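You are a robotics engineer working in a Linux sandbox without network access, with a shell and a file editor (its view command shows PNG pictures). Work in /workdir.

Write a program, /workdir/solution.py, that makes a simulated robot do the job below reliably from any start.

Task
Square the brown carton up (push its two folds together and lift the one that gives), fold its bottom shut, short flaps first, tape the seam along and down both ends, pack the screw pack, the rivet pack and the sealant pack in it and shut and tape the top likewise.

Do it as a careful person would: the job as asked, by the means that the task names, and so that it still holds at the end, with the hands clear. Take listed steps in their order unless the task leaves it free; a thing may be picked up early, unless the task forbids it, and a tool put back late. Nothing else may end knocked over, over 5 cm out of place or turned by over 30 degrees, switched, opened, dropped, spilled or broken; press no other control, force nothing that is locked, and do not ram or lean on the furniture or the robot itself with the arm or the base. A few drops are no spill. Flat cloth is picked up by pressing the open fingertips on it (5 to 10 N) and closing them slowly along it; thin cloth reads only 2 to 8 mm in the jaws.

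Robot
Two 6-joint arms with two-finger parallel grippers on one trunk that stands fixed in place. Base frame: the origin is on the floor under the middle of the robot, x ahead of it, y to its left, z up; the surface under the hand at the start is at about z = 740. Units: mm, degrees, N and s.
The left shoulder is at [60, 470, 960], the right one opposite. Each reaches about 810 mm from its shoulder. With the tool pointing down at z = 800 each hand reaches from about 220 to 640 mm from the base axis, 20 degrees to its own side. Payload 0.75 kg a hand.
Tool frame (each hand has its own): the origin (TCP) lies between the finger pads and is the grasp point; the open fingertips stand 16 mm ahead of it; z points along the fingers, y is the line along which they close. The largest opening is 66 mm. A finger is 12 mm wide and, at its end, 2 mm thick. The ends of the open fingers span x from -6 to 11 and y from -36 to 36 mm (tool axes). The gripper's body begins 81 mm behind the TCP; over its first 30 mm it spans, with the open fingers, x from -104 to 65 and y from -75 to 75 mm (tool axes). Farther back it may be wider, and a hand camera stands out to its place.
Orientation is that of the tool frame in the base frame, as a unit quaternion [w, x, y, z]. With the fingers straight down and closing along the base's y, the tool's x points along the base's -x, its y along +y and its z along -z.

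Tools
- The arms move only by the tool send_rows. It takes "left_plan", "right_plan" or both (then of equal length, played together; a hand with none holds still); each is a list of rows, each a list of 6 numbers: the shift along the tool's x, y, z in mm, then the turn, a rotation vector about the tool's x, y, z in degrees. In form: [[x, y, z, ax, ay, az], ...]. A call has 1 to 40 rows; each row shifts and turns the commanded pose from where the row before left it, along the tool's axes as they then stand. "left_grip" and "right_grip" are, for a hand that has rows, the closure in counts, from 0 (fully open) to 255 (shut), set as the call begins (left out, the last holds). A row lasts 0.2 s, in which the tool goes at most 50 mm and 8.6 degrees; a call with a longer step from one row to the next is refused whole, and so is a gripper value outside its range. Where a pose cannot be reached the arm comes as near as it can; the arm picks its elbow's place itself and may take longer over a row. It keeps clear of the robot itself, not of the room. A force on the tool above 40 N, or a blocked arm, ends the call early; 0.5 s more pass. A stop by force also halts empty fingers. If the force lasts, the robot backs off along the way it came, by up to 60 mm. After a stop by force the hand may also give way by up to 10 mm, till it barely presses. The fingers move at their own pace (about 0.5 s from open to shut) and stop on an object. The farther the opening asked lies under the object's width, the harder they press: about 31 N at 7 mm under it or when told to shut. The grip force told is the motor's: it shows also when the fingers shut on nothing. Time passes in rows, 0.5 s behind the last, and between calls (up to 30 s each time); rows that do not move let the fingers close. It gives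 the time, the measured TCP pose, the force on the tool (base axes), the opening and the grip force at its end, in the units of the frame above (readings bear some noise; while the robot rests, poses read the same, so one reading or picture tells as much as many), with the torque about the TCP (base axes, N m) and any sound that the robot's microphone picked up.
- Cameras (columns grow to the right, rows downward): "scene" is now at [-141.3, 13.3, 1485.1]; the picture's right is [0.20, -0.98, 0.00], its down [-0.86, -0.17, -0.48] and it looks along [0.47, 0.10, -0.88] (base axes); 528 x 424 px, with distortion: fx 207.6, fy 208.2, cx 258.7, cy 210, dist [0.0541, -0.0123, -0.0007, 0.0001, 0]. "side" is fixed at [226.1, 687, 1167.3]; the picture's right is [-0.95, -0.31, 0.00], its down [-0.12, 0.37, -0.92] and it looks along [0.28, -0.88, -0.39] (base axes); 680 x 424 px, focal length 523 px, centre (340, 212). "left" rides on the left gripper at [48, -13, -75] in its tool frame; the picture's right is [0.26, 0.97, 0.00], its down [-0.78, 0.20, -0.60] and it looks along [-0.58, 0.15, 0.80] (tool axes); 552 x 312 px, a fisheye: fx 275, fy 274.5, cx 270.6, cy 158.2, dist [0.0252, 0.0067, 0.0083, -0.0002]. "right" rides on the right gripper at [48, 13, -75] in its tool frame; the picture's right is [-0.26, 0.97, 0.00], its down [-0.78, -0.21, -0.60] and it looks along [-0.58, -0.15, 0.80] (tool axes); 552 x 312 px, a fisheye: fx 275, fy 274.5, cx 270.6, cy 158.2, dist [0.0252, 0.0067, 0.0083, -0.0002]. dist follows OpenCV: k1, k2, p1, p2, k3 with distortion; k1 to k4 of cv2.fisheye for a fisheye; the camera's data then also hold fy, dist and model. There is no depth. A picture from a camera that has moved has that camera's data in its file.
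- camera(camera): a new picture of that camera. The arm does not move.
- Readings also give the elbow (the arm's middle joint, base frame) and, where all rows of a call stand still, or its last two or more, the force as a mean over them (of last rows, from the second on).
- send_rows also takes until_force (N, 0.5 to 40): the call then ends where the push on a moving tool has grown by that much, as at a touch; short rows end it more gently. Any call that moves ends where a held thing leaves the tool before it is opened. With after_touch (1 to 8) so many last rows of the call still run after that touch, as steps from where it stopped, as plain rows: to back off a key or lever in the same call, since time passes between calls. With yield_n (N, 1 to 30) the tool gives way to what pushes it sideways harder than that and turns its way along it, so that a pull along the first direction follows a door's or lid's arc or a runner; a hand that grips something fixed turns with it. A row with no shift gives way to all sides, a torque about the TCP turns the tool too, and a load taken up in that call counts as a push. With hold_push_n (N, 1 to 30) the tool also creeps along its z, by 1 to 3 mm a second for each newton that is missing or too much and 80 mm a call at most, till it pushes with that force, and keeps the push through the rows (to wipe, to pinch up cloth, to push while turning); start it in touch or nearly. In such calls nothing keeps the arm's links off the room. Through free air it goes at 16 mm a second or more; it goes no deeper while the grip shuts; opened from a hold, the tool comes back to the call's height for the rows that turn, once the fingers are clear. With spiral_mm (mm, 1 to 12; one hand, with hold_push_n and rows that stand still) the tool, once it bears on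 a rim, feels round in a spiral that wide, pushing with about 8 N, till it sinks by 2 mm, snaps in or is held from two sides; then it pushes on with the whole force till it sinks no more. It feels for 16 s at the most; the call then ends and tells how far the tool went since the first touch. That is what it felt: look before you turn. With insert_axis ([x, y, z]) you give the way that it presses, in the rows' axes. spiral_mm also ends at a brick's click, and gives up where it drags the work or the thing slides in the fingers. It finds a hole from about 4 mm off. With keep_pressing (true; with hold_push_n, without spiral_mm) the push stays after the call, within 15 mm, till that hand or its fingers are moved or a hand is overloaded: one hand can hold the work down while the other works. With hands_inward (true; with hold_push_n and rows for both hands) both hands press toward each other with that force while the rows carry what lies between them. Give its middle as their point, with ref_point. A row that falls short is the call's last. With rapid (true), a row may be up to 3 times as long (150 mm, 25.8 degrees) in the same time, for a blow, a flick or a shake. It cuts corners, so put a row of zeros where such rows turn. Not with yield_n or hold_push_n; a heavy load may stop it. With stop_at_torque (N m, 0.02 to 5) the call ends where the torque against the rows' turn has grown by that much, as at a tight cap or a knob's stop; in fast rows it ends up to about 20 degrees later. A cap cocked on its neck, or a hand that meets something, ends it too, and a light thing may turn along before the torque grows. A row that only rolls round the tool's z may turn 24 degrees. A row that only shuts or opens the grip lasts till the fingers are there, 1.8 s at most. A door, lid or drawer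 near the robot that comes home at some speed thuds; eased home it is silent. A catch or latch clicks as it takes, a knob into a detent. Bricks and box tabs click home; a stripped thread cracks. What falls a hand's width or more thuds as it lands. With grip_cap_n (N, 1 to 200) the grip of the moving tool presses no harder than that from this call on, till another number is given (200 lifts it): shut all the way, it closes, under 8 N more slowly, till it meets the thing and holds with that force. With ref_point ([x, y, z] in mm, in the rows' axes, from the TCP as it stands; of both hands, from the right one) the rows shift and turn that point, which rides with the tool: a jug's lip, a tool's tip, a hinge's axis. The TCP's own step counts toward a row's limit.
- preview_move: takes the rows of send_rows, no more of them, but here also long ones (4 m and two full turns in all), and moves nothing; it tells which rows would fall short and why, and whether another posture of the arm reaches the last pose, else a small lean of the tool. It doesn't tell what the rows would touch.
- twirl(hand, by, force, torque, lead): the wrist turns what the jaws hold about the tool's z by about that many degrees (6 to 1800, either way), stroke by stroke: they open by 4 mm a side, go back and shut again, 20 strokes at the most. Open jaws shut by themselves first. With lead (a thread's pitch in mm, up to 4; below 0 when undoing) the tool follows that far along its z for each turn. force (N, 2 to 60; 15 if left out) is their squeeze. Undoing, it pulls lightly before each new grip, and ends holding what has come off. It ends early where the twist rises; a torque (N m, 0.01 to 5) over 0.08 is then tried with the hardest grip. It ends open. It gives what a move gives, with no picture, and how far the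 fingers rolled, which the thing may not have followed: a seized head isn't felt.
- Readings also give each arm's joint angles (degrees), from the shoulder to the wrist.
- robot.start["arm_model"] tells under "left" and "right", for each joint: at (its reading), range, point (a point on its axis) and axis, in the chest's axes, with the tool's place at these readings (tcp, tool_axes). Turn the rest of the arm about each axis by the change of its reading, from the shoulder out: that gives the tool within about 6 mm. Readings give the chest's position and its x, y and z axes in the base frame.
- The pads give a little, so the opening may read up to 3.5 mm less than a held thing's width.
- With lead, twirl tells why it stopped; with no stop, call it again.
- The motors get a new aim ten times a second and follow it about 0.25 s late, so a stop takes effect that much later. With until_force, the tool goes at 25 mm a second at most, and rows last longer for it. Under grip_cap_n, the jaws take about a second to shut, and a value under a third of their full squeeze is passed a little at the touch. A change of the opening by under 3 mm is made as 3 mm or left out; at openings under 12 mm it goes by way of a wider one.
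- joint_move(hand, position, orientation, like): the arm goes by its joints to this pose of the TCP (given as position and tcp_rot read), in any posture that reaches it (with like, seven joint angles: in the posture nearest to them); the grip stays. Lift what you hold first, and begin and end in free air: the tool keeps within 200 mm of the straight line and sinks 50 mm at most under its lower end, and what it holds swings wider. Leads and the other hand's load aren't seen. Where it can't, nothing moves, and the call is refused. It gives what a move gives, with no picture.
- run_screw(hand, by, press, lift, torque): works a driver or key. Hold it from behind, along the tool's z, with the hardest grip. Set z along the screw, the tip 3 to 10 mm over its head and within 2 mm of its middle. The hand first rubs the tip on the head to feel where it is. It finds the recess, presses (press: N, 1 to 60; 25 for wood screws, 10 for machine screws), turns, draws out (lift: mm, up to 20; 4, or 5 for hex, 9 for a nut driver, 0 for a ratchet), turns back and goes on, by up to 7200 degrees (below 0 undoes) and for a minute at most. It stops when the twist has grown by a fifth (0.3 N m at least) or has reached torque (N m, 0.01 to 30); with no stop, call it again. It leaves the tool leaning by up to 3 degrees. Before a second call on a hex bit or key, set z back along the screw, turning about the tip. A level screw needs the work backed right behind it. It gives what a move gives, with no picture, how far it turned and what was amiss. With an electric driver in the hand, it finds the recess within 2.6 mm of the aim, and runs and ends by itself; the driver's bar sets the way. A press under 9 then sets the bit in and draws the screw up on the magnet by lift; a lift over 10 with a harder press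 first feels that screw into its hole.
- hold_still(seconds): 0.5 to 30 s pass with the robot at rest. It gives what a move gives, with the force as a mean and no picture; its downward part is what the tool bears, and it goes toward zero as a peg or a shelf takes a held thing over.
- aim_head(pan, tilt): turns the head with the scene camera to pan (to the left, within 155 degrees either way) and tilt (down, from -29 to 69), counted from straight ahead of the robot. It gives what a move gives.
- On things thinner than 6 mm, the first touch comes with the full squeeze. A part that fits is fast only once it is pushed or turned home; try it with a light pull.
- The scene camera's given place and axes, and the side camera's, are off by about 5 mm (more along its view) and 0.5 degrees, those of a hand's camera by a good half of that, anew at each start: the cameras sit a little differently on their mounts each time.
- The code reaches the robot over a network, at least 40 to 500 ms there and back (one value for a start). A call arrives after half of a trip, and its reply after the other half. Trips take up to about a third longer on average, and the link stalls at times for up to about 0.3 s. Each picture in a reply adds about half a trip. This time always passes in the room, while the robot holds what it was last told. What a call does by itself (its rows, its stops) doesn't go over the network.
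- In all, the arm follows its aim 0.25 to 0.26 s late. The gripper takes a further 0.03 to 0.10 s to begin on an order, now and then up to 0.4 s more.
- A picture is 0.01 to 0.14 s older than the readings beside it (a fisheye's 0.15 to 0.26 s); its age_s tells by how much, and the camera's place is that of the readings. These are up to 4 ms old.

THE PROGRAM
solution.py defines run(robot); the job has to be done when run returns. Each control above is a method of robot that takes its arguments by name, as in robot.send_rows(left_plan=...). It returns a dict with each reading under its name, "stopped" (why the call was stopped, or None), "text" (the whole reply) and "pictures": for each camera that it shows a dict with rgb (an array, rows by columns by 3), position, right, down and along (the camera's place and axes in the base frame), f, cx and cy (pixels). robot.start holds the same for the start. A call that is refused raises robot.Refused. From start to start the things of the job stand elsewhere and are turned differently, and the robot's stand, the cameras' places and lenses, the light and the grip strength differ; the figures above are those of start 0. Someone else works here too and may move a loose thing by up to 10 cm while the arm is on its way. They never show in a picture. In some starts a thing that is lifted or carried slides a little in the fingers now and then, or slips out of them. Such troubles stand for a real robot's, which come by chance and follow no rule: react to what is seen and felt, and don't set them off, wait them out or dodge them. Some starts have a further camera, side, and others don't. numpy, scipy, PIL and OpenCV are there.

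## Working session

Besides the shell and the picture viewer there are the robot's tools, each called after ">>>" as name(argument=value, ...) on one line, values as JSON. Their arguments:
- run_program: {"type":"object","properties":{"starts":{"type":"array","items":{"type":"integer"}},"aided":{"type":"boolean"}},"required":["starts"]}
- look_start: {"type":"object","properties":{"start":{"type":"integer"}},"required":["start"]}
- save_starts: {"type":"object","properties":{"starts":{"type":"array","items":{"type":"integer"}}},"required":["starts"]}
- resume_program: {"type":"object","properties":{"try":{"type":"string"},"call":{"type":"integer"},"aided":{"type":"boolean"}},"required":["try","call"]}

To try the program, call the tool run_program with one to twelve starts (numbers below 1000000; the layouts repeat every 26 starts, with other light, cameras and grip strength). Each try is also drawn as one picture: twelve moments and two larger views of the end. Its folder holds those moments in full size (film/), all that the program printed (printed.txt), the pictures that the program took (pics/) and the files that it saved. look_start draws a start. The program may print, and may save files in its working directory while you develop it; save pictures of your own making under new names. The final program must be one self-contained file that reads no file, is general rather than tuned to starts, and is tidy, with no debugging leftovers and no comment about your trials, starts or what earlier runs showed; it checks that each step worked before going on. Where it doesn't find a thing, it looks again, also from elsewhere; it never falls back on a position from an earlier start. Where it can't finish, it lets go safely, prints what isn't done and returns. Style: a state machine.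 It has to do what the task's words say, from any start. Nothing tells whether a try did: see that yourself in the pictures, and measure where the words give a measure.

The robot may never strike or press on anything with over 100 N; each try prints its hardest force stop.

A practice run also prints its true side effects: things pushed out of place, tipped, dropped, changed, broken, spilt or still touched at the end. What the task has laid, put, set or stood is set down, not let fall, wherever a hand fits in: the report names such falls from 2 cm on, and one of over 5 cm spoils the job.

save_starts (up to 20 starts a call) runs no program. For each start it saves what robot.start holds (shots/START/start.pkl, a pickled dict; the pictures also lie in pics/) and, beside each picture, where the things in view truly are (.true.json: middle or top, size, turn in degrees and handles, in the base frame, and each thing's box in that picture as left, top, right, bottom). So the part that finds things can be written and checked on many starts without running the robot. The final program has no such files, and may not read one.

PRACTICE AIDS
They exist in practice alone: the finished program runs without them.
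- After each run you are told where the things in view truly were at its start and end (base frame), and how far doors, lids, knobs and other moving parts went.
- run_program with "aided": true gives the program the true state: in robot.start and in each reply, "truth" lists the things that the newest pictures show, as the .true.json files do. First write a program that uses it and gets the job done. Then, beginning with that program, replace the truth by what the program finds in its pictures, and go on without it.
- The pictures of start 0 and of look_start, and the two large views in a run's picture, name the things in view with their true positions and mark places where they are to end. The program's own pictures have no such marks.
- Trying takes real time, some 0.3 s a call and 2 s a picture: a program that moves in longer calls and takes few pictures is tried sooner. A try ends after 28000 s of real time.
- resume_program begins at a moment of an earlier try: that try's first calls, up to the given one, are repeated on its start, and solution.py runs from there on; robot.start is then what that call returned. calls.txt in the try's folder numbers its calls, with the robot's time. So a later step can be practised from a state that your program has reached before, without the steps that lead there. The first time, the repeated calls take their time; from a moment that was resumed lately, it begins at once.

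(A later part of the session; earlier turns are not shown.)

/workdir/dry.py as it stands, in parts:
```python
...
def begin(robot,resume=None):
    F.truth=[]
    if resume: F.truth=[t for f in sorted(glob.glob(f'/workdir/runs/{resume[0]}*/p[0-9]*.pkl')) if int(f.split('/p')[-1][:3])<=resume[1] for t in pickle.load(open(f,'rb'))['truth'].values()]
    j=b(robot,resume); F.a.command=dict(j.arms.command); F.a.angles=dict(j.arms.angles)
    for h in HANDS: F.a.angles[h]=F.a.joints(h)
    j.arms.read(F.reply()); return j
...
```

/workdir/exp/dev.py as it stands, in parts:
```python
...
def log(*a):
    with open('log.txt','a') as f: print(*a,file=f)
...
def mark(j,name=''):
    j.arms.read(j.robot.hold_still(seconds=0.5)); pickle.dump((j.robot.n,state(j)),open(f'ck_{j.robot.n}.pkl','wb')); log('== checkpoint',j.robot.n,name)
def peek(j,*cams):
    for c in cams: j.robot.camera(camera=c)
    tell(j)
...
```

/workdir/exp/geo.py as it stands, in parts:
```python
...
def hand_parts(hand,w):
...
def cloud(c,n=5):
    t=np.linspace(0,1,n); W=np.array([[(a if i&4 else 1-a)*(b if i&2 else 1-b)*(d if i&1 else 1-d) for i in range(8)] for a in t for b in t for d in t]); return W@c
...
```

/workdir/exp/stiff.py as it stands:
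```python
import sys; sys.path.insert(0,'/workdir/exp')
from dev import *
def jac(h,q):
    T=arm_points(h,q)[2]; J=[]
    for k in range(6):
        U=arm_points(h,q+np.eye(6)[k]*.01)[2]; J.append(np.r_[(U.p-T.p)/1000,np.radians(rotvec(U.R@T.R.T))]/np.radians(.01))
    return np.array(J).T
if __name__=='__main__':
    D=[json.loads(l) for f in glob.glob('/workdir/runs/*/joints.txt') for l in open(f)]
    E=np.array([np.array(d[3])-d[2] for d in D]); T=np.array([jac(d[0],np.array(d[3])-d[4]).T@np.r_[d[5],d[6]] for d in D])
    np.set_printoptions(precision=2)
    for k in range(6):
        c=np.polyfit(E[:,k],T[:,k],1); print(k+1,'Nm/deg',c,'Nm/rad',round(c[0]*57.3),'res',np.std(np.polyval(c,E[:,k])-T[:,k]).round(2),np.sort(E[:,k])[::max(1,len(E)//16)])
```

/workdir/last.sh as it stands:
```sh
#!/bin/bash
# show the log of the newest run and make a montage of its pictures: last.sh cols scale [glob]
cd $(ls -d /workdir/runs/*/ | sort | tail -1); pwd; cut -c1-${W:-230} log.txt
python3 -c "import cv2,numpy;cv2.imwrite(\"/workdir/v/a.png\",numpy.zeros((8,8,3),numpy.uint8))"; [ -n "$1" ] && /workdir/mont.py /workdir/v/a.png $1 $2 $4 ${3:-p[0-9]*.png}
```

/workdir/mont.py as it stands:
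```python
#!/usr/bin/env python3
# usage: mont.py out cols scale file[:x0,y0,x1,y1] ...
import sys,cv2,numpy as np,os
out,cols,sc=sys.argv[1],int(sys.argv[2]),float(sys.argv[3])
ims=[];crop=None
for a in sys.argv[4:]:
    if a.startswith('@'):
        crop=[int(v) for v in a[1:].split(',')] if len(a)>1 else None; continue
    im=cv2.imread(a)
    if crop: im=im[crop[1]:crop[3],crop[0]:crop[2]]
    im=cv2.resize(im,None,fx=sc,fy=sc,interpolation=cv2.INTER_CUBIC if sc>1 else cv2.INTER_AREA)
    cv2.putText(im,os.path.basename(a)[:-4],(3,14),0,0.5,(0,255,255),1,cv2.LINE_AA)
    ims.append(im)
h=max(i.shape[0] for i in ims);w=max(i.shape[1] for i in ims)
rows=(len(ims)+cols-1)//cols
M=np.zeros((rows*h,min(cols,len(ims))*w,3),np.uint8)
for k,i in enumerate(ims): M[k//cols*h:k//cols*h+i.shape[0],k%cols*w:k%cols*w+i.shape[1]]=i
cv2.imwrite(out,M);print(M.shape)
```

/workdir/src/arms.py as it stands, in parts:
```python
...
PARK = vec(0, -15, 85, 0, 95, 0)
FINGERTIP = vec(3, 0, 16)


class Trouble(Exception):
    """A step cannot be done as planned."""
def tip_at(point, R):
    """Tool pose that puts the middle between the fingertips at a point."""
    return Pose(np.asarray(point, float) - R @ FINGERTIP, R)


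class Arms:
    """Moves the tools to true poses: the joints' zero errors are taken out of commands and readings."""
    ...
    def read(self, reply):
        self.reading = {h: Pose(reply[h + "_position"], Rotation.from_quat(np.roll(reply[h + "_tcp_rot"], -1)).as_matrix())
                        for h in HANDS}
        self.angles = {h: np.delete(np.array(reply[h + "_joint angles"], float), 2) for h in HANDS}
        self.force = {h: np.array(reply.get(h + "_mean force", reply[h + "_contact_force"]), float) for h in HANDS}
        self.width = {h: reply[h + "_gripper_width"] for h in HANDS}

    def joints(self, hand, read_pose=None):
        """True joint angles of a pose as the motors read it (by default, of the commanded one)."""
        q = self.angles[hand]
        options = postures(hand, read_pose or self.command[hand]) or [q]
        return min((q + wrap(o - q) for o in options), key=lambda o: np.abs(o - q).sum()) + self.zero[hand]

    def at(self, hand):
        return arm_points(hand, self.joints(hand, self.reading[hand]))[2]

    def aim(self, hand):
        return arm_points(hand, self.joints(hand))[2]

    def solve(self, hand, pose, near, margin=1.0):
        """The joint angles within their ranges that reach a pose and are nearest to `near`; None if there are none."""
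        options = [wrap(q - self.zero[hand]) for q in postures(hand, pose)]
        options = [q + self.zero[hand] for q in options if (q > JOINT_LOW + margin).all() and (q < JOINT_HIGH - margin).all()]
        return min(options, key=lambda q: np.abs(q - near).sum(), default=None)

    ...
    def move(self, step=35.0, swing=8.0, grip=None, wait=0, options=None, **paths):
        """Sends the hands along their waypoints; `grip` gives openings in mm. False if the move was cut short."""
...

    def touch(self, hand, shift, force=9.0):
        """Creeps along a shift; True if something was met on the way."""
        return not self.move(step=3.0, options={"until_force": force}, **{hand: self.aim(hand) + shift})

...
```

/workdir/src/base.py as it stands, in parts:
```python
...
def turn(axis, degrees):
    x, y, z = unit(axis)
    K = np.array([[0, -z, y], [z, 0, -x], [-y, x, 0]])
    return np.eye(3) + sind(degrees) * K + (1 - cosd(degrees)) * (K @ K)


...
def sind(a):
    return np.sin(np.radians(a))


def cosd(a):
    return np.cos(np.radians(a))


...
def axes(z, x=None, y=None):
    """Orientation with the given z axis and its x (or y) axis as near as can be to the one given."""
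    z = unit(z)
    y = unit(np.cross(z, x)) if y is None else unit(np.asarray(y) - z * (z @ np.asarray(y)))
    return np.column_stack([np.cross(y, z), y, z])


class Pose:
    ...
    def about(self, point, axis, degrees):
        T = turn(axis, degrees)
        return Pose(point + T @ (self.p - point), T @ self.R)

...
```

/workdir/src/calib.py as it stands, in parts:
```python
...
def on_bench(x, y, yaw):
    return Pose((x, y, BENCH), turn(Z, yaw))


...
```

View /workdir/v/a.png

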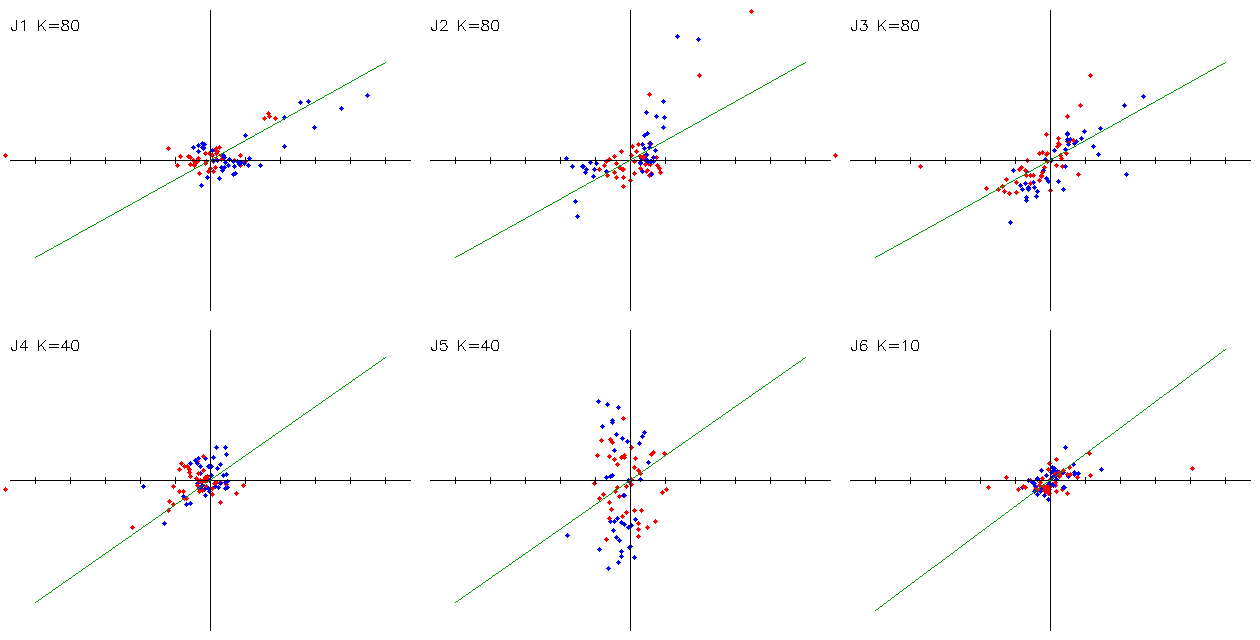

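```bash
cd /workdir && cat > exp/stiff2.py <<'EOF'
import sys; sys.path.insert(0,'/workdir/exp')
from stiff import *
D=[json.loads(l) for f in sorted(glob.glob('/workdir/runs/*/joints.txt')) for l in open(f)]
S=[(jac(h,np.array(q)-z),np.radians(np.array(qc)-q),np.array(F),np.array(T),h,n) for h,n,qc,q,z,F,T in D]
def model(x,J,d):
    K=x[:6]; w=x[6]; W=np.diag([1,1,1,w,w,w]); A=(W@J); u=-W@np.linalg.solve(A@A.T+x[7]**2*np.eye(6),A@(K*d)); return u
def res(x): return np.concatenate([(model(x,J,d)-np.r_[F,T])*[1,1,1,0,0,0] for J,d,F,T,_,_ in S])
for w in (.01,.1,1):
    r=least_squares(res,[80,80,80,30,30,10,w,.02],loss='soft_l1'); np.set_printoptions(precision=3); print(r.x,np.median(np.abs(r.fun.reshape(-1,6)[:,:3])),r.fun.reshape(-1,6)[:,:3].std())
np.set_printoptions(precision=1)
for J,d,F,T,h,n in S[-22:]: print(h[0],n,np.degrees(d),F,model(r.x,J,d)[:3],-J[:3].T@F,(T*10))
EOF
python3 exp/stiff2.py
```

```text
[ 25.307  87.383  68.329 -39.59   31.207  -0.619   0.     -0.   ] 1.5435108023120072 4.383628170134837
[ 45.679  87.992  50.64  -45.516 -20.277   7.407 -39.818   0.059] 1.5433348314533553 4.591053001179528
[ 45.692  87.996  50.658 -45.529 -20.288   7.403 -86.464   0.059] 1.543113358388029 4.591027000600225
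r 89 [ 0.3  0.6  0.3 -0.1 -0.4  0.3] [2.1 0.7 2.2] [-1.3 -1.6  0.6] [0.3 1.1 1.1 0.1 0.4 0. ] [0.7 0.5 0.5]
l 90 [ 0.2  0.5  0.1 -0.3 -0.1  0.1] [0.1 0.  1.9] [-1.4  1.3  1.3] [ 0.   1.   0.8 -0.3  0.1  0. ] [ 0.5  0.2 -0.6]
l 91 [ 0.4  0.6  0.5 -0.  -0.5  0.1] [ 1.1 -0.4  2.4] [-0.2  0.6  1.5] [ 0.3  1.3  1.2 -0.3  0.2  0. ] [ 0.2  0.7 -0.5]
l 92 [ 0.9  0.5 -0.6 -0.4 -0.4  0.8] [-5.5  7.1 -0.6] [-2.4  3.8  0.5] [-0.2 -0.  -2.1  0.5 -1.1  0. ] [-0.1 -0.1 -0.6]
l 94 [ 0.8  0.7 -0.8 -0.4 -0.2  0.7] [-5.3  6.9 -0.3] [-3.6  5.   0.6] [-0.2  0.2 -1.9  0.5 -1.1  0. ] [-0.4  0.1 -1.1]
l 97 [ 1.   0.6 -0.8  0.1  0.   0.4] [-5.7  7.3 -0.9] [-3.3  5.6 -0.2] [-0.4 -0.2 -2.1  0.4 -1.4  0. ] [-0.5 -0.3  1.2]
l 100 [ 1.1  0.7 -0.7 -0.  -0.3  0.4] [-8.5 11.9 -0.8] [-3.6  6.3 -0.5] [-0.4 -0.1 -2.9  0.4 -2.4  0. ] [-0.4 -0.1  0.8]
l 103 [ 0.7  0.5  0.4 -0.  -0.6  0.2] [-9.8 12.9  0.2] [0.  1.4 0.6] [-1.1  0.1 -2.4 -0.  -2.9  0. ] [-2.6 -2.1  1.5]
l 106 [ 0.1 -1.2  0.5 -0.1 -0.4  0.1] [ 5.9 -6.8 -0.6] [ 5.4 -5.6 -1.6] [ 0.7 -0.6  1.5 -0.2  1.4  0. ] [ 0.4  0.6 -0.2]
l 109 [ 0.7  1.   0.5  0.  -0.2  0.1] [-8.2 12.6  3.2] [-1.   2.8  1.6] [-0.3  1.8 -0.9 -0.1 -2.5  0. ] [-2.3 -4.5  2. ]
l 112 [-0.2 -1.1  0.5  0.5 -0.5 -0.4] [ 6.5 -7.9  0.3] [ 4.7 -5.7 -1.6] [ 0.8 -0.   2.  -0.2  1.7  0. ] [0.9 0.7 0.3]
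l 115 [ 0.5 -1.   2.2 -0.2 -1.8 -0.3] [-5.8  7.9  0. ] [ 5.1 -6.4 -1.5] [-0.5 -0.5 -1.3 -0.1 -1.9  0. ] [-2.5 -0.7  1.5]
r 89 [ 0.3  0.6  0.3 -0.1 -0.4  0.3] [2.1 0.7 2.2] [-1.3 -1.6  0.6] [0.3 1.1 1.1 0.1 0.4 0. ] [0.7 0.5 0.5]
l 90 [ 0.3  0.5 -0.6  0.  -0.4 -0.4] [-6.9  4.3 -1.7] [-4.3  3.1 -0.8] [-1.3 -0.2 -1.9  0.3 -1.6  0. ] [ 0.9  0.3 -0.6]
l 91 [ 0.4  0.3 -0.1 -0.3 -0.6 -0.1] [-5.   3.9 -0.3] [-1.5  1.3  0.3] [-0.7  0.2 -1.2  0.2 -1.1  0. ] [ 0.4  0.8 -0.4]
l 92 [ 1.1  0.3 -0.4 -0.1 -0.3  0.4] [-7.1  8.8 -1.5] [-1.7  3.3 -0.3] [ 0.1 -0.3 -2.3  0.6 -1.8  0. ] [-0.1 -0.8  0.2]
l 94 [ 2.1  0.5 -0.6  0.1  0.   0.3] [-7.  10.8 -1.4] [-2.7  6.5 -0.7] [ 0.9 -0.2 -2.2  0.7 -2.   0. ] [-0.6 -0.7  0.2]
l 96 [ 3.   0.4 -0.   0.5 -0.3  0.2] [-6.9 14.   0. ] [ 0.6  5.3 -0.2] [ 2.3  0.8 -1.6  0.7 -2.2  0. ] [-0.3 -0.4  0. ]
l 98 [ 4.5  0.7  1.2  0.5 -0.2  0.3] [ 0.5 10.4  4.1] [6.3 3.  2.5] [ 4.5  3.   0.9  0.8 -0.6  0. ] [-0.4 -1.4  0.7]
l 100 [-0.2 -1.4  0.9  0.2 -0.8 -0.5] [ 6.9 -6.1 -0.1] [ 7.7 -7.  -1.2] [ 0.9 -0.4  1.6 -0.2  1.6  0. ] [0.4 0.2 0. ]
l 102 [ 3.8  1.3  2.7  0.4  0.5 -0.1] [ 0.5  8.5 12.7] [ 8.2 -0.8  5.7] [3.6 8.6 4.3 0.1 0.2 0. ] [-1.9 -1.6  0.7]
l 104 [-0.3 -1.3  0.5  0.2 -0.3 -0.3] [ 8.8 -9.   0.4] [ 6.8 -6.9 -0.9] [ 1.  -0.3  2.  -0.2  2.2  0. ] [ 1.   0.9 -0.1]
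```

```bash
cd /workdir
python3 - <<'EOF'
s=open('/workdir/src/arms.py').read()
s=s.replace('''    def touch(self''','''    def steer(self, **paths):
        """Takes the hands through close waypoints under load: what the soft joints give way is added to each next command."""
        for k in range(max(len(path) for path in paths.values())):
            goals = {}
            for h, path in paths.items():
                now = self.joints(h, self.reading[h])
                q = self.solve(h, path[min(k, len(path) - 1)], now)
                if q is None:
                    raise Trouble(f"the {h} hand cannot follow its path")
                goals[h] = q + np.clip(self.joints(h) - now, -MOST_GIVE, MOST_GIVE)
                goals[h][2] = max(goals[h][2], UPPER_BEND + 8)
            if not self.move(step=12, swing=5, **goals):
                return False
        return True

    def touch(self''').replace("FINGERTIP = vec(3, 0, 16)\n","FINGERTIP = vec(3, 0, 16)\nMOST_GIVE = 7.0\n")
open('/workdir/src/arms.py','w').write(s)
EOF
cat > solution.py <<'EOF'
import sys; sys.path.insert(0,'/workdir/exp')
from geo import *
def run(robot):
    j=begin(robot,('026',88)); a=j.arms
    T=a.aim('right'); U=T.about(T.p,Z,12)+vec(0,115,3); a.move(right=[T+25*Z,U+22*Z,U],step=15)
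    T=a.at('right'); B=on_bench(*T.p[:2],-80)@Pose((0,-86.8,0)); j.box=B
    def P(s,phi,off=4,up=0):
        r=np.interp(phi,(30,80),(70,55)); y=np.interp(phi,(25,60),(22,0))
        t=np.interp(phi,(0,130),(50,22)); u=r*sind(phi)-off*cosd(phi); v=r*cosd(phi)+off*sind(phi)
        return B@tip_at((s*(121.8-u),y,183.2+v+up),axes((-s*sind(t),0,-cosd(t)),x=s*X))
    a.move(left=a.solve('left',P(-1,0,70,40),PARK),grip=dict(left=56))
    a.move(left=P(-1,0,50))
    a.steer(left=[P(-1,0,o) for o in (35,20,10)])
    last=-10
    for top in (20,40,60,90,110,130):
        a.steer(left=[P(-1,f) for f in np.arange(last+10,top+1,10)]); peek(j,'scene'); last=top
        if top>80:
            last=top-70
            a.move(step=10,left=[P(-1,f,off=8) for f in np.linspace(top,last,5)]); peek(j,'scene')
    a.move(left=P(-1,30,30,30)); peek(j,'scene','side')
    mark(j)
EOF
./dry.py
```

```text
dry ok, time 48
```

>>> resume_program(try="026_start75", call=88, aided=true)

```text
start 75: the program ran to its end; ended at 198 s after 50 calls; force stops 0; side effects: parcel back bottom is still touched; picture: runs/030_start75/film.png
truly, at the start (base frame, mm): brown carton middle [426.0, -145.0, 742.0], turned -90.0 degrees; screw pack middle [327.0, 110.0, 760.0], turned -103.0 degrees; brown carton inside top [382.0, -145.0, 828.0], turned -90.0 degrees; rivet pack middle [467.0, 156.0, 758.0], turned -95.0 degrees; sealant pack middle [556.0, 111.0, 757.0], turned -10.0 degrees; brown carton left wall middle [426.0, -110.0, 749.0], turned to 2.0 degrees (shut 90.0, open 0.0); brown carton left bottom flap middle [336.0, -110.0, 749.0], turned to 0.0 degrees (shut 90.0, open 0.0); brown carton front bottom flap middle [333.0, -145.0, 742.0], turned to 0.0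 degrees (shut 90.0, open 0.0); brown carton back wall middle [427.0, -315.0, 752.0], turned to 178.0 degrees (shut 90.0, open 0.0); brown carton back bottom flap middle [334.0, -315.0, 752.0], turned to 0.0 degrees (shut 90.0, open 0.0); brown carton left top flap middle [516.0, -109.0, 749.0], turned to 0.0 degrees (shut 90.0, open 0.0); brown carton front top flap middle [520.0, -144.0, 742.0], turned to 0.0 degrees (shut 90.0, open 0.0); brown carton right bottom flap middle [338.0, -350.0, 745.0], turned to -0.0 degrees (shut 90.0, open 0.0); brown carton right wall middle [428.0, -350.0, 745.0], turned to 2.0 degrees (shut 90.0, open 0.0); brown carton back top flap middle [521.0, -314.0, 752.0], turned to 0.0 degrees (shut 90.0, open 0.0); brown carton right top flap middle [517.0, -349.0, 745.0], turned to -0.0 degrees (shut 90.0, open 0.0)
truly, at the end (base frame, mm): brown carton middle [328.0, -162.0, 876.0], turned -82.0 degrees; screw pack middle [327.0, 110.0, 760.0], turned -103.0 degrees; brown carton inside top [413.0, -150.0, 921.0], turned -82.0 degrees; rivet pack middle [467.0, 156.0, 758.0], turned -95.0 degrees; sealant pack middle [556.0, 111.0, 757.0], turned -10.0 degrees; brown carton back bottom flap middle [500.0, -143.0, 970.0], turned to 0.0 degrees (shut 90.0, open 0.0); brown carton back wall middle [500.0, -143.0, 876.0], turned to 92.3 degrees (shut 90.0, open 0.0); brown carton left bottom flap middle [400.0, -70.0, 944.0], turned to 61.3 degrees (shut 90.0, open 0.0); brown carton right bottom flap middle [432.0, -273.0, 966.0], turned to -0.0 degrees (shut 90.0, open 0.0); brown carton left wall middle [396.0, -32.0, 876.0], turned to 87.7 degrees (shut 90.0, open 0.0); brown carton front bottom flap middle [326.0, -162.0, 970.0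], turned to -1.5 degrees (shut 90.0, open 0.0); brown carton right wall middle [432.0, -273.0, 876.0], turned to 87.7 degrees (shut 90.0, open 0.0); brown carton back top flap middle [499.0, -144.0, 783.0], turned to 1.1 degrees (shut 90.0, open 0.0); brown carton right top flap middle [432.0, -273.0, 787.0], turned to -0.0 degrees (shut 90.0, open 0.0); brown carton left top flap middle [396.0, -32.0, 787.0], turned to 0.0 degrees (shut 90.0, open 0.0); brown carton front top flap middle [328.0, -162.0, 783.0], turned to 0.9 degrees (shut 90.0, open 0.0)
truly, parts that move: brown carton left wall turns from 90 (shut) to 0 (open) degrees: 2 at the start, 2 to 91.9 on the way, 87.7 at the end; brown carton left bottom flap turns from 90 (shut) to 0 (open) degrees: 0 at the start, 0 to 102.6 on the way, 61.3 at the end; brown carton front bottom flap turns from 90 (shut) to 0 (open) degrees: 0 at the start, -3.5 to 0.2 on the way, -1.5 at the end; brown carton back wall turns from 90 (shut) to 0 (open) degrees: 178 at the start, 88.1 to 178 on the way, 92.3 at the end; brown carton back bottom flap turns from 90 (shut) to 0 (open) degrees: 0 at the start, -0.4 to 0.3 on the way, 0 at the end; brown carton left top flap turns from 90 (shut) to 0 (open) degrees: 0 at the start, 0 to 0 on the way, 0 at the end; brown carton front top flap turns from 90 (shut) to 0 (open) degrees: 0 at the start, 0 to 1.2 on the way, 0.9 at the end; brown carton right bottom flap turns from 90 (shut) to 0 (open) degrees: -0 at the start, -0 to -0 on the way, -0 at the end
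```

```bash
cd /workdir && ./last.sh 5 1.4 "p*_scene.png" @130,110,330,290
```

```text
/workdir/runs/030_start75
#89 t146 R[494 -139 967] e[2 -2 6] a1 F[6 5 10] w2.7
#90 t150 L[396 50 1054] e[1 2 8] a1 F[1 -1 2] w55.9
#91 t151 L[401 31 1015] e[2 2 9] a1 F[0 0 2] w55.9
#92 t152 L[400 18 998] e[1 6 1] a0 F[-4 6 -1] w55.9
#93 t153 L[406 0 1006] e[4 6 1] a0 F[-6 6 -1] w55.9
#94 t154 L[405 -10 1005] e[3 7 1] a0 F[-6 7 0] w55.9
#95 t155 L[407 -16 1006] e[4 7 1] a1 F[-6 6 -2] w55.9
#96 t156 L[410 -28 1006] e[6 9 1] a1 F[-6 8 -1] w55.9
#97 t157 L[413 -39 1004] e[9 11 1] a1 F[-6 10 -0] w55.9
   truth@98: [carton 326 -172 876 y-81 t90] lbf=19 lw=92 rw=92
#99 t158 L[414 -52 1001] e[13 13 3] a1 F[-6 10 -0] w56.2
#100 t159 L[409 -62 994] e[17 13 6] a2 F[-3 9 1] w56.2
   truth@101: [carton 325 -173 876 y-80 t90] lbf=37 lw=91 rw=91
#102 t161 L[400 -73 983] e[18 12 7] a2 F[-3 9 1] w56.6
#103 t162 L[396 -78 976] e[19 11 11] a2 F[-2 9 2] w56.6
   truth@104: [carton 325 -173 876 y-80 t90] lbf=55 lw=91 rw=91
#105 t163 L[392 -83 962] e[16 8 12] a2 F[-3 9 3] w56.6
#106 t164 L[391 -85 951] e[11 4 12] a2 F[-4 8 2] w56.2
#107 t165 L[390 -86 941] e[5 2 10] a1 F[-4 6 2] w55.9
   truth@108: [carton 324 -168 876 y-80 t90] lbf=92 lw=90 rw=90
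#109 t168 L[409 -40 996] e[-1 -2 -9] a1 F[6 -8 1] w55.9
   truth@110: [carton 324 -161 877 y-80 t90] lbf=50 lw=87 rw=87
#111 t170 L[413 -48 1010] e[2 4 1] a0 F[-6 8 -2] w55.9
#112 t171 L[405 -63 991] e[2 4 1] a0 F[-6 7 -2] w55.9
#113 t172 L[401 -70 982] e[3 6 1] a0 F[-6 9 -1] w55.9
#114 t173 L[401 -75 975] e[9 7 4] a1 F[-6 9 1] w55.9
#115 t174 L[398 -80 966] e[12 8 9] a1 F[-4 9 2] w55.9
#116 t175 L[398 -82 959] e[15 7 16] a2 F[-2 7 5] w55.5
#117 t176 L[397 -84 945] e[16 6 19] a3 F[-3 7 5] w55.5
#118 t177 L[396 -83 932] e[16 6 17] a3 F[-2 7 6] w56.2
#119 t178 L[397 -83 932] e[18 5 25] a3 F[-5 14 8] w56.2
   truth@120: [carton 325 -161 877 y-81 t90] lbf=102 lw=88 rw=88
#121 t181 L[403 -63 983] e[-2 -2 -10] a1 F[7 -9 1] w55.9
   truth@122: [carton 324 -157 876 y-81 t90] lbf=58 lw=86 rw=86
#123 t182 L[405 -65 994] e[3 5 2] a0 F[-6 8 -2] w55.9
#124 t184 L[397 -77 975] e[5 5 5] a0 F[-5 8 -0] w55.9
#125 t185 L[397 -81 967] e[7 4 10] a1 F[-5 8 2] w55.9
#126 t186 L[397 -82 961] e[9 3 20] a2 F[-2 6 5] w55.9
#127 t187 L[397 -83 940] e[10 2 17] a2 F[-3 6 5] w55.9
#128 t188 L[397 -83 934] e[11 3 18] a2 F[-4 6 5] w56.2
#129 t188 L[398 -83 931] e[13 2 25] a3 F[-8 12 7] w56.2
#130 t190 L[399 -82 932] e[17 -1 42] a5 F[-7 14 14] w56.2
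#131 t191 L[399 -81 931] e[23 -8 65] a9 F[-3 9 22] w55.9
   truth@132: [carton 327 -159 876 y-82 t90] lbf=103 lw=88 rw=88
#133 t194 L[393 -77 964] e[-1 -2 -11] a1 F[8 -10 1] w55.9
   truth@134: [carton 328 -162 876 y-82 t90] lbf=67 lw=88 rw=88
#135 t196 L[406 -35 1033] e[0 -4 -9] a1 F[6 -6 1] w55.9
   truth@137: [carton 328 -162 876 y-82 t90] lbf=61 lw=88 rw=88
== checkpoint 138 
(504, 1400, 3)
```

View /workdir/v/a.png

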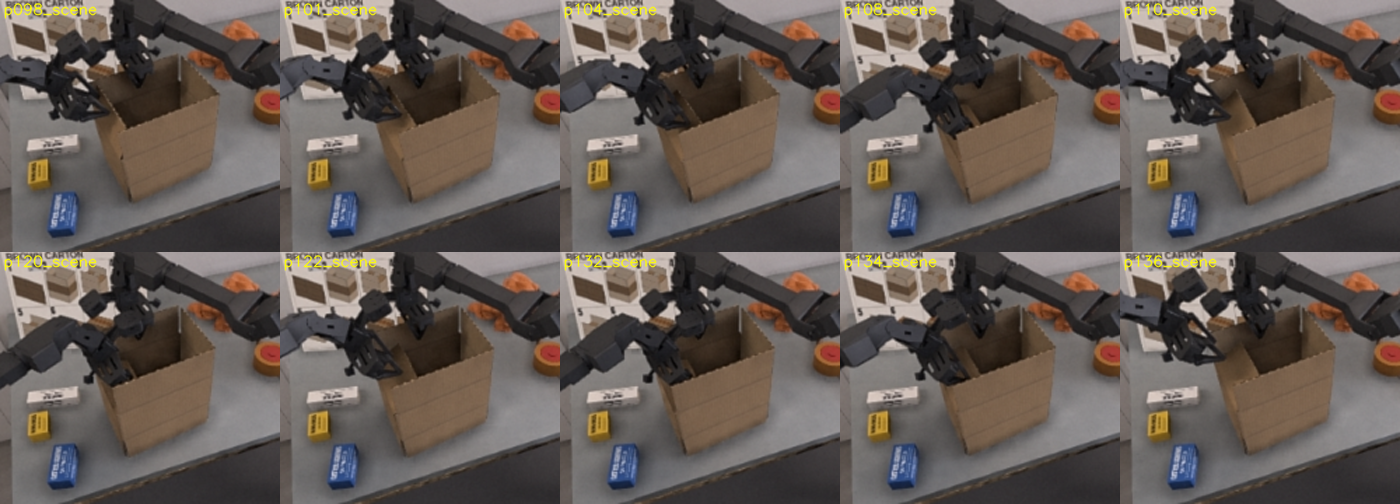

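```bash
cd /workdir && cp solution.py exp/fold1.py
cat > solution.py <<'EOF'
import sys; sys.path.insert(0,'/workdir/exp')
from geo import *
def run(robot):
    j=begin(robot,('030',138)); a=j.arms; j.robot.quiet=False
    B=on_bench(411,-152,-81); j.box=B
    def P(s,phi,off=4,up=0):
        r=np.interp(phi,(30,80),(70,55)); y=0
        t=np.interp(phi,(0,130),(45,20)); u=r*sind(phi)-off*cosd(phi); v=r*cosd(phi)+off*sind(phi)
        return B@tip_at((s*(121.8-u),y,183.2+v+up),axes((-s*sind(t),0,-cosd(t)),x=s*X))
    def G(phi,up=0): return B@Pose((0,-86.8,186.8),turn(X,-phi))@Pose((-72,0,62+up),axes((sind(42),0,-cosd(42)),x=-X))
    a.move(left=[a.aim('left')+30*Z,G(0,60)],grip=dict(left=36)); a.move(left=G(0),step=15); a.steer(left=[G(0)]); a.move(grip=dict(left=0),wait=3)
    a.move(grip=dict(right=30),wait=2); T=a.aim('right'); hold=T
    a.move(right=[T+50*Z,(T+100*Z).about(T.p+100*Z,X,30)]); peek(j,'scene')
    a.move(right=a.solve('right',P(1,0,50,70),PARK),grip=dict(right=56)); a.move(right=P(1,0,25))
    j.robot.quiet=True
    a.steer(right=[P(1,f) for f in range(0,101,10)]); peek(j,'scene'); j.robot.quiet=False
    mark(j)
    a.move(right=[P(1,50,10),P(1,30,20,60)]); peek(j,'scene')
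    def H(phi,up=0): return B@Pose((0,86.8,186.8),turn(X,phi))@Pose((72,0,62+up),axes((-sind(25),0,-cosd(25)),x=X))
    a.move(right=H(0,60),grip=dict(right=36)); a.move(right=H(0),step=15); a.steer(right=[H(0)]); a.move(grip=dict(right=0),wait=3); peek(j,'scene'); mark(j)
    for f in (10,20,30,45):
        a.move(left=G(f),step=5,swing=3); peek(j,'scene')
EOF
./dry.py
```

```text
dry ok, time 36
```

>>> resume_program(try="030_start75", call=138, aided=true)

```text
start 75: the program ran to its end; ended at 239 s after 38 calls; force stops 0; side effects: parcel back bottom is still touched; parcel front bottom is still touched; picture: runs/031_start75/film.png
truly, at the start (base frame, mm): brown carton middle [426.0, -145.0, 742.0], turned -90.0 degrees; screw pack middle [327.0, 110.0, 760.0], turned -103.0 degrees; brown carton inside top [382.0, -145.0, 828.0], turned -90.0 degrees; rivet pack middle [467.0, 156.0, 758.0], turned -95.0 degrees; sealant pack middle [556.0, 111.0, 757.0], turned -10.0 degrees; brown carton left wall middle [426.0, -110.0, 749.0], turned to 2.0 degrees (shut 90.0, open 0.0); brown carton left bottom flap middle [336.0, -110.0, 749.0], turned to 0.0 degrees (shut 90.0, open 0.0); brown carton front bottom flap middle [333.0, -145.0, 742.0], turned to 0.0 degrees (shut 90.0, open 0.0); brown carton back wall middle [427.0, -315.0, 752.0], turned to 178.0 degrees (shut 90.0, open 0.0); brown carton back bottom flap middle [334.0, -315.0, 752.0], turned to 0.0 degrees (shut 90.0, open 0.0); brown carton left top flap middle [516.0, -109.0, 749.0], turned to 0.0 degrees (shut 90.0, open 0.0); brown carton front top flap middle [520.0, -144.0, 742.0], turned to 0.0 degrees (shut 90.0, open 0.0); brown carton right bottom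 flap middle [338.0, -350.0, 745.0], turned to -0.0 degrees (shut 90.0, open 0.0); brown carton right wall middle [428.0, -350.0, 745.0], turned to 2.0 degrees (shut 90.0, open 0.0); brown carton back top flap middle [521.0, -314.0, 752.0], turned to 0.0 degrees (shut 90.0, open 0.0); brown carton right top flap middle [517.0, -349.0, 745.0], turned to -0.0 degrees (shut 90.0, open 0.0)
truly, at the end (base frame, mm): brown carton middle [333.0, -167.0, 890.0], turned -85.0 degrees; screw pack middle [327.0, 110.0, 760.0], turned -103.0 degrees; rivet pack middle [467.0, 156.0, 758.0], turned -95.0 degrees; sealant pack middle [556.0, 111.0, 757.0], turned -10.0 degrees; brown carton front bottom flap middle [345.0, -166.0, 983.0], turned to 4.6 degrees (shut 90.0, open 0.0); brown carton back bottom flap middle [511.0, -152.0, 969.0], turned to 3.8 degrees (shut 90.0, open 0.0); brown carton right bottom flap middle [433.0, -245.0, 953.0], turned to 56.3 degrees (shut 90.0, open 0.0); brown carton left bottom flap middle [418.0, -76.0, 950.0], turned to 61.3 degrees (shut 90.0, open 0.0); brown carton back wall middle [506.0, -153.0, 876.0], turned to 90.3 degrees (shut 90.0, open 0.0); brown carton right wall middle [430.0, -281.0, 883.0], turned to 89.7 degrees (shut 90.0, open 0.0); brown carton left wall middle [409.0, -38.0, 883.0], turned to 89.7 degrees (shut 90.0, open 0.0); brown carton front top flap middle [327.0, -167.0, 797.0], turned to 1.4 degrees (shut 90.0, open 0.0); brown carton back top flap middle [496.0, -154.0, 782.0], turned to 3.3 degrees (shut 90.0, open 0.0); brown carton left top flap middle [402.0, -39.0, 793.0], turned to 0.0 degrees (shut 90.0, open 0.0); brown carton right top flap middle [422.0, -282.0, 793.0], turned to -0.0 degrees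 (shut 90.0, open 0.0); red tape gun middle [446.0, -568.0, 769.0], turned 16.0 degrees
truly, parts that move: brown carton left wall turns from 90 (shut) to 0 (open) degrees: 2 at the start, 2 to 93.4 on the way, 89.7 at the end; brown carton left bottom flap turns from 90 (shut) to 0 (open) degrees: 0 at the start, 0 to 102.6 on the way, 61.3 at the end; brown carton front bottom flap turns from 90 (shut) to 0 (open) degrees: 0 at the start, -3.5 to 4.6 on the way, 4.6 at the end; brown carton back wall turns from 90 (shut) to 0 (open) degrees: 178 at the start, 86.6 to 178 on the way, 90.3 at the end; brown carton back bottom flap turns from 90 (shut) to 0 (open) degrees: 0 at the start, -1.9 to 3.8 on the way, 3.8 at the end; brown carton left top flap turns from 90 (shut) to 0 (open) degrees: 0 at the start, 0 to 0 on the way, 0 at the end; brown carton front top flap turns from 90 (shut) to 0 (open) degrees: 0 at the start, 0 to 2.1 on the way, 1.4 at the end; brown carton right bottom flap turns from 90 (shut) to 0 (open) degrees: -0 at the start, -0 to 105.5 on the way, 56.3 at the end
```

```bash
cd /workdir && ./last.sh 4 1.6 "p*_scene.png" @130,110,330,290
```

```text
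/workdir/runs/031_start75
#139 t199 L[315 -92 1052] e[1 2 3] a1 F[1 -1 2] w36.1
#140 t201 L[316 -94 997] e[2 1 8] a1 F[0 -1 2] w36.1
#141 t202 L[316 -94 988] e[4 1 7] a1 F[1 -1 3] w36.1
#142 t203 L[314 -95 988] e[2 0 7] a1 F[0 0 4] w2.7
#143 t205 R[497 -144 965] e[6 -6 4] a1 F[6 4 2] w29.6
#144 t207 R[495 -138 1052] e[3 -1 -9] a1 F[8 5 4] w29.6
   truth@145: [carton 328 -163 876 y-82 t90] lbf=61 lw=88 rw=88
#146 t209 R[441 -332 1074] e[2 -1 -3] a1 F[6 0 1] w55.5
#147 t210 R[435 -309 1012] e[0 -3 6] a1 F[0 -1 2] w55.5
   truth@159: [carton 329 -162 876 y-80 t90] lbf=61 lw=88 rbf=105 rw=88
== checkpoint 160 
#161 t225 R[428 -265 1060] e[0 -3 -8] a1 F[1 0 -3] w55.5
   truth@162: [carton 328 -163 876 y-81 t90] lbf=61 lw=87 rbf=56 rw=87
#163 t226 R[507 -212 1049] e[-1 -3 1] a1 F[-8 -3 -3] w35.7
#164 t228 R[511 -213 992] e[3 -3 3] a1 F[2 1 2] w35.7
#165 t228 R[507 -210 984] e[3 -3 -2] a1 F[6 2 0] w35.7
#166 t230 R[507 -210 984] e[3 -4 -2] a1 F[0 -1 0] w2.7
   truth@167: [carton 327 -163 876 y-81 t90] lbf=61 lw=88 rbf=56 rw=88
== checkpoint 168 
#169 t233 L[319 -94 990] e[-5 -1 2] a1 F[-6 5 0] w3.0
   truth@170: [carton 325 -163 879 y-82 t91] fbf=4 lbf=61 lw=90 rbf=56 rw=90
#171 t235 L[327 -94 997] e[-8 -3 12] a3 F[-7 7 5] w6.1
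   truth@172: Kbf=3 [carton 327 -164 887 y-83 t93] fbf=4 lbf=61 lw=90 rbf=56 rw=90
#173 t236 L[331 -96 998] e[-14 -7 18] a4 F[-9 8 7] w12.9
   truth@174: Kbf=4 [carton 329 -166 890 y-84 t94] fbf=4 lbf=61 lw=90 rbf=56 rw=90
#175 t238 L[337 -99 996] e[-21 -11 25] a5 F[-12 9 10] w25.8
   truth@176: Kbf=4 Ktf=3 [carton 333 -167 890 y-85 t95] fbf=5 lbf=61 lw=90 [gun 446 -568 769 y16 t0] rbf=56 rw=90
(576, 1280, 3)
```

View /workdir/v/a.png

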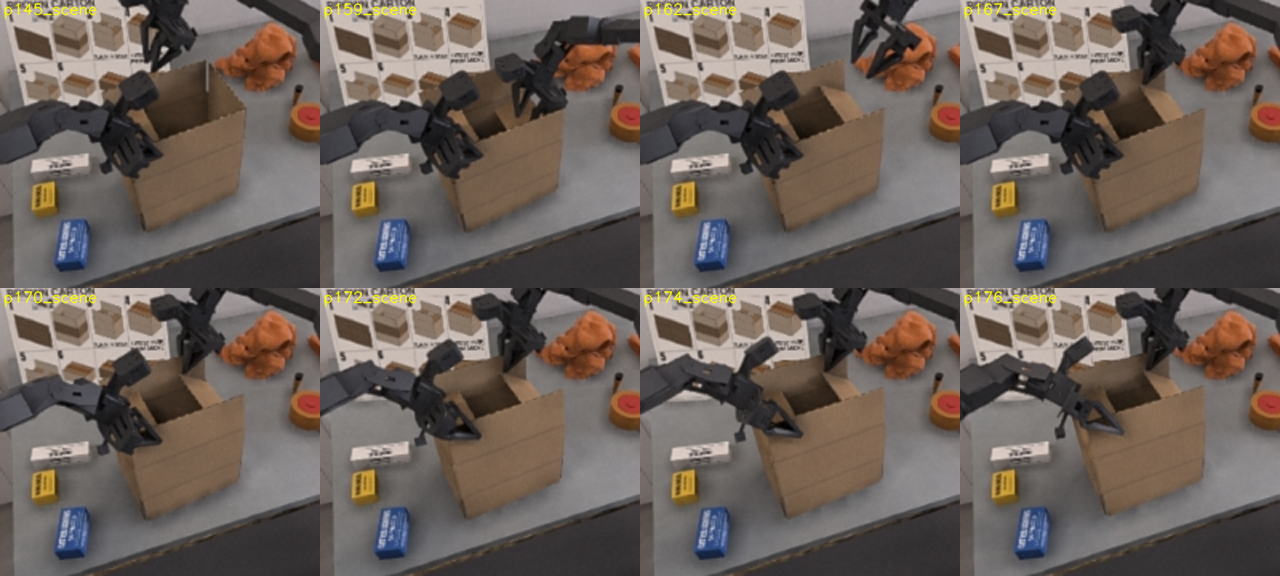

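```bash
cd /workdir && cp solution.py exp/fold2.py
cat >> exp/geo.py <<'EOF'
from scipy.spatial import ConvexHull
def gap(A,B,n=6):
    "least distance between two dicts of convex corner sets (approx)"
    best=(1e9,'')
    for a,ca in A.items():
        p=cloud(ca,n) if len(ca)==8 else ca
        for b,cb in B.items():
            if np.linalg.norm(ca.mean(0)-cb.mean(0))>260: continue
            E=ConvexHull(cb).equations; best=min(best,((p@E[:,:3].T+E[:,3]).max(1).min().round(),a+'/'+b))
    return best
def placed(hand,T,w): return {k:T@c for k,c in hand_parts(hand,w).items()}
EOF
cat > solution.py <<'EOF'
import sys; sys.path.insert(0,'/workdir/exp')
from geo import *
def run(robot):
    j=begin(robot,('031',160)); a=j.arms; j.robot.quiet=False
    B=j.box
    def P(s,phi,off=4,up=0):
        r=np.interp(phi,(30,80),(70,55)); y=0
        t=np.interp(phi,(0,130),(45,20)); u=r*sind(phi)-off*cosd(phi); v=r*cosd(phi)+off*sind(phi)
        return B@tip_at((s*(121.8-u),y,183.2+v+up),axes((-s*sind(t),0,-cosd(t)),x=s*X))
    def G(phi,dz=0): return B@Pose((0,-86.8,186.8+dz),turn(X,-phi))@Pose((-72,0,62),axes((sind(42),0,-cosd(42)),x=-X))
    def Q(x,h): return B@tip_at((x,35,185+h),axes((-sind(20),0,-cosd(20)),x=-Y))
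    log(gap(placed('left',G(20),3),placed('right',Q(-58,0),0)),gap(placed('left',G(20),3),placed('right',Q(-58,60),0)))
    a.move(left=G(20,-20),step=5,swing=3); peek(j,'scene')
    a.move(right=[P(1,50,10),Q(58,60)],grip=dict(right=0)); peek(j,'scene')
    for x in (-58,58,-58,58):
        a.move(right=[Q(x,55),Q(x,-30)],step=12); peek(j,'scene')
        a.move(right=Q(x,65),step=20); peek(j,'scene')
    mark(j)
    for f in (35,50,70):
        a.move(left=G(f,-12),right=Q(100,100),step=10,swing=3); peek(j,'scene')
    mark(j)
EOF
./dry.py; head -1 /tmp/dry/log.txt
```

```text
dry ok, time 35
(np.float64(17.0), 'rail/rail') (np.float64(3.0), 'd405/rail')
```

>>> resume_program(try="031_start75", call=160, aided=true)

```text
start 75: the program ran to its end; ended at 263 s after 28 calls; force stops 0; side effects: parcel front bottom is still touched; parcel left bottom is still touched; parcel back bottom is still touched; picture: runs/032_start75/film.png
truly, at the start (base frame, mm): brown carton middle [426.0, -145.0, 742.0], turned -90.0 degrees; screw pack middle [327.0, 110.0, 760.0], turned -103.0 degrees; brown carton inside top [382.0, -145.0, 828.0], turned -90.0 degrees; rivet pack middle [467.0, 156.0, 758.0], turned -95.0 degrees; sealant pack middle [556.0, 111.0, 757.0], turned -10.0 degrees; brown carton left wall middle [426.0, -110.0, 749.0], turned to 2.0 degrees (shut 90.0, open 0.0); brown carton left bottom flap middle [336.0, -110.0, 749.0], turned to 0.0 degrees (shut 90.0, open 0.0); brown carton front bottom flap middle [333.0, -145.0, 742.0], turned to 0.0 degrees (shut 90.0, open 0.0); brown carton back wall middle [427.0, -315.0, 752.0], turned to 178.0 degrees (shut 90.0, open 0.0); brown carton back bottom flap middle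 [334.0, -315.0, 752.0], turned to 0.0 degrees (shut 90.0, open 0.0); brown carton left top flap middle [516.0, -109.0, 749.0], turned to 0.0 degrees (shut 90.0, open 0.0); brown carton front top flap middle [520.0, -144.0, 742.0], turned to 0.0 degrees (shut 90.0, open 0.0); brown carton right bottom flap middle [338.0, -350.0, 745.0], turned to -0.0 degrees (shut 90.0, open 0.0); brown carton right wall middle [428.0, -350.0, 745.0], turned to 2.0 degrees (shut 90.0, open 0.0); brown carton back top flap middle [521.0, -314.0, 752.0], turned to 0.0 degrees (shut 90.0, open 0.0); brown carton right top flap middle [517.0, -349.0, 745.0], turned to -0.0 degrees (shut 90.0, open 0.0)
truly, at the end (base frame, mm): brown carton middle [357.0, -160.0, 881.0], turned -84.0 degrees; screw pack middle [327.0, 110.0, 760.0], turned -103.0 degrees; brown carton inside top [445.0, -151.0, 921.0], turned -84.0 degrees; rivet pack middle [467.0, 156.0, 758.0], turned -95.0 degrees; sealant pack middle [556.0, 111.0, 757.0], turned -10.0 degrees; brown carton front bottom flap middle [378.0, -158.0, 970.0], turned to 23.6 degrees (shut 90.0, open 0.0); brown carton left bottom flap middle [438.0, -71.0, 930.0], turned to 81.1 degrees (shut 90.0, open 0.0); brown carton right bottom flap middle [453.0, -228.0, 927.0], turned to 85.8 degrees (shut 90.0, open 0.0); brown carton left wall middle [430.0, -29.0, 877.0], turned to 91.0 degrees (shut 90.0, open 0.0); brown carton back bottom flap middle [535.0, -139.0, 966.0], turned to -1.4 degrees (shut 90.0, open 0.0); brown carton right wall middle [455.0, -271.0, 877.0], turned to 90.9 degrees (shut 90.0, open 0.0); brown carton back wall middle [529.0, -140.0, 872.0], turned to 89.0 degrees (shut 90.0, open 0.0); brown carton front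 top flap middle [352.0, -161.0, 787.0], turned to 0.0 degrees (shut 90.0, open 0.0); brown carton left top flap middle [426.0, -29.0, 787.0], turned to -0.3 degrees (shut 90.0, open 0.0); brown carton back top flap middle [512.0, -141.0, 781.0], turned to 16.3 degrees (shut 90.0, open 0.0); brown carton right top flap middle [450.0, -272.0, 787.0], turned to 0.0 degrees (shut 90.0, open 0.0)
truly, parts that move: brown carton left wall turns from 90 (shut) to 0 (open) degrees: 2 at the start, 2 to 93.4 on the way, 91 at the end; brown carton left bottom flap turns from 90 (shut) to 0 (open) degrees: 0 at the start, 0 to 108.8 on the way, 81.1 at the end; brown carton front bottom flap turns from 90 (shut) to 0 (open) degrees: 0 at the start, -1.5 to 23.6 on the way, 23.6 at the end; brown carton back wall turns from 90 (shut) to 0 (open) degrees: 178 at the start, 86.6 to 178 on the way, 89 at the end; brown carton back bottom flap turns from 90 (shut) to 0 (open) degrees: 0 at the start, -1.9 to 0.3 on the way, -1.4 at the end; brown carton left top flap turns from 90 (shut) to 0 (open) degrees: 0 at the start, -0.3 to 0 on the way, -0.3 at the end; brown carton front top flap turns from 90 (shut) to 0 (open) degrees: 0 at the start, -0.8 to 2 on the way, 0 at the end; brown carton right bottom flap turns from 90 (shut) to 0 (open) degrees: -0 at the start, -0 to 108.4 on the way, 85.8 at the end
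```

```bash
cd /workdir && ./last.sh 5 1.4 "p*_scene.png" @130,110,330,290
```

```text
/workdir/runs/032_start75
(np.float64(17.0), 'rail/rail') (np.float64(3.0), 'd405/rail')
#161 t225 L[327 -97 986] e[-8 -5 21] a3 F[-7 8 10] w4.9
   truth@162: [carton 328 -166 876 y-83 t90] fbf=9 lbf=62 lw=92 rbf=107 rw=92
#163 t229 R[458 -213 1002] e[-1 -5 2] a0 F[-6 -3 -2] w0.0
   truth@164: Ktf=3 [carton 329 -166 876 y-84 t90] fbf=10 lbf=62 lw=92 rbf=106 rw=92
#165 t233 R[441 -92 921] e[0 2 11] a1 F[0 1 5] w0.0
   truth@166: [carton 330 -166 876 y-83 t90] fbf=14 lbf=109 lw=91 rbf=84 rw=91
#167 t235 R[440 -96 992] e[0 -1 -13] a2 F[0 0 -2] w0.0
   truth@168: [carton 330 -166 876 y-83 t90] fbf=14 lbf=77 lw=91 rbf=83 rw=91
#169 t240 R[460 -208 919] e[2 0 9] a1 F[1 1 6] w0.0
   truth@170: [carton 330 -166 876 y-83 t90] fbf=14 lbf=77 lw=91 rbf=108 rw=91
#171 t242 R[457 -210 994] e[-1 -1 -11] a1 F[1 1 -3] w0.0
   truth@172: [carton 330 -166 876 y-83 t90] fbf=14 lbf=77 lw=91 rbf=83 rw=91
#173 t246 R[444 -93 921] e[3 1 11] a1 F[1 0 6] w0.0
   truth@174: [carton 330 -166 876 y-83 t90] fbf=14 lbf=108 lw=91 rbf=83 rw=91
#175 t248 R[442 -97 993] e[2 -2 -12] a2 F[0 0 -3] w0.0
   truth@176: [carton 330 -166 876 y-83 t90] fbf=15 lbf=78 lw=91 rbf=83 rw=91
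#177 t253 R[460 -208 919] e[1 1 9] a1 F[0 0 5] w0.0
   truth@178: [carton 330 -166 876 y-83 t90] fbf=15 lbf=78 lw=91 rbf=108 rw=91
#179 t254 R[457 -210 994] e[-1 -1 -11] a2 F[0 0 -2] w0.0
   truth@180: [carton 330 -166 876 y-83 t90] fbf=15 lbf=78 lw=91 rbf=83 rw=91
== checkpoint 181 
#182 t258 L[346 -94 986] e[-3 -5 21] a4 F[-6 4 9] w9.9 R[466 -251 1030] e[1 -1 -10] a2 F[0 1 -2] w0.0
   truth@183: Ktf=6 [carton 339 -164 880 y-83 t91] fbf=16 lbf=78 lw=91 rbf=83 rw=91
#184 t260 L[360 -93 984] e[-2 -5 29] a5 F[-6 5 12] w20.9 R[466 -251 1031] e[1 -1 -9] a2 F[1 1 -2] w0.0
   truth@185: Ktf=13 [carton 351 -163 880 y-83 t92] fbf=18 lbf=79 lw=91 rbf=84 rw=91
#186 t262 L[370 -92 979] e[-2 -6 44] a7 F[-8 7 20] w38.0 R[466 -251 1032] e[1 -1 -9] a2 F[2 1 -2] w0.0
   truth@187: Ktf=16 [carton 358 -161 881 y-84 t93] fbf=21 lbf=80 lw=91 rbf=85 rw=91
== checkpoint 188 
(756, 1400, 3)
```

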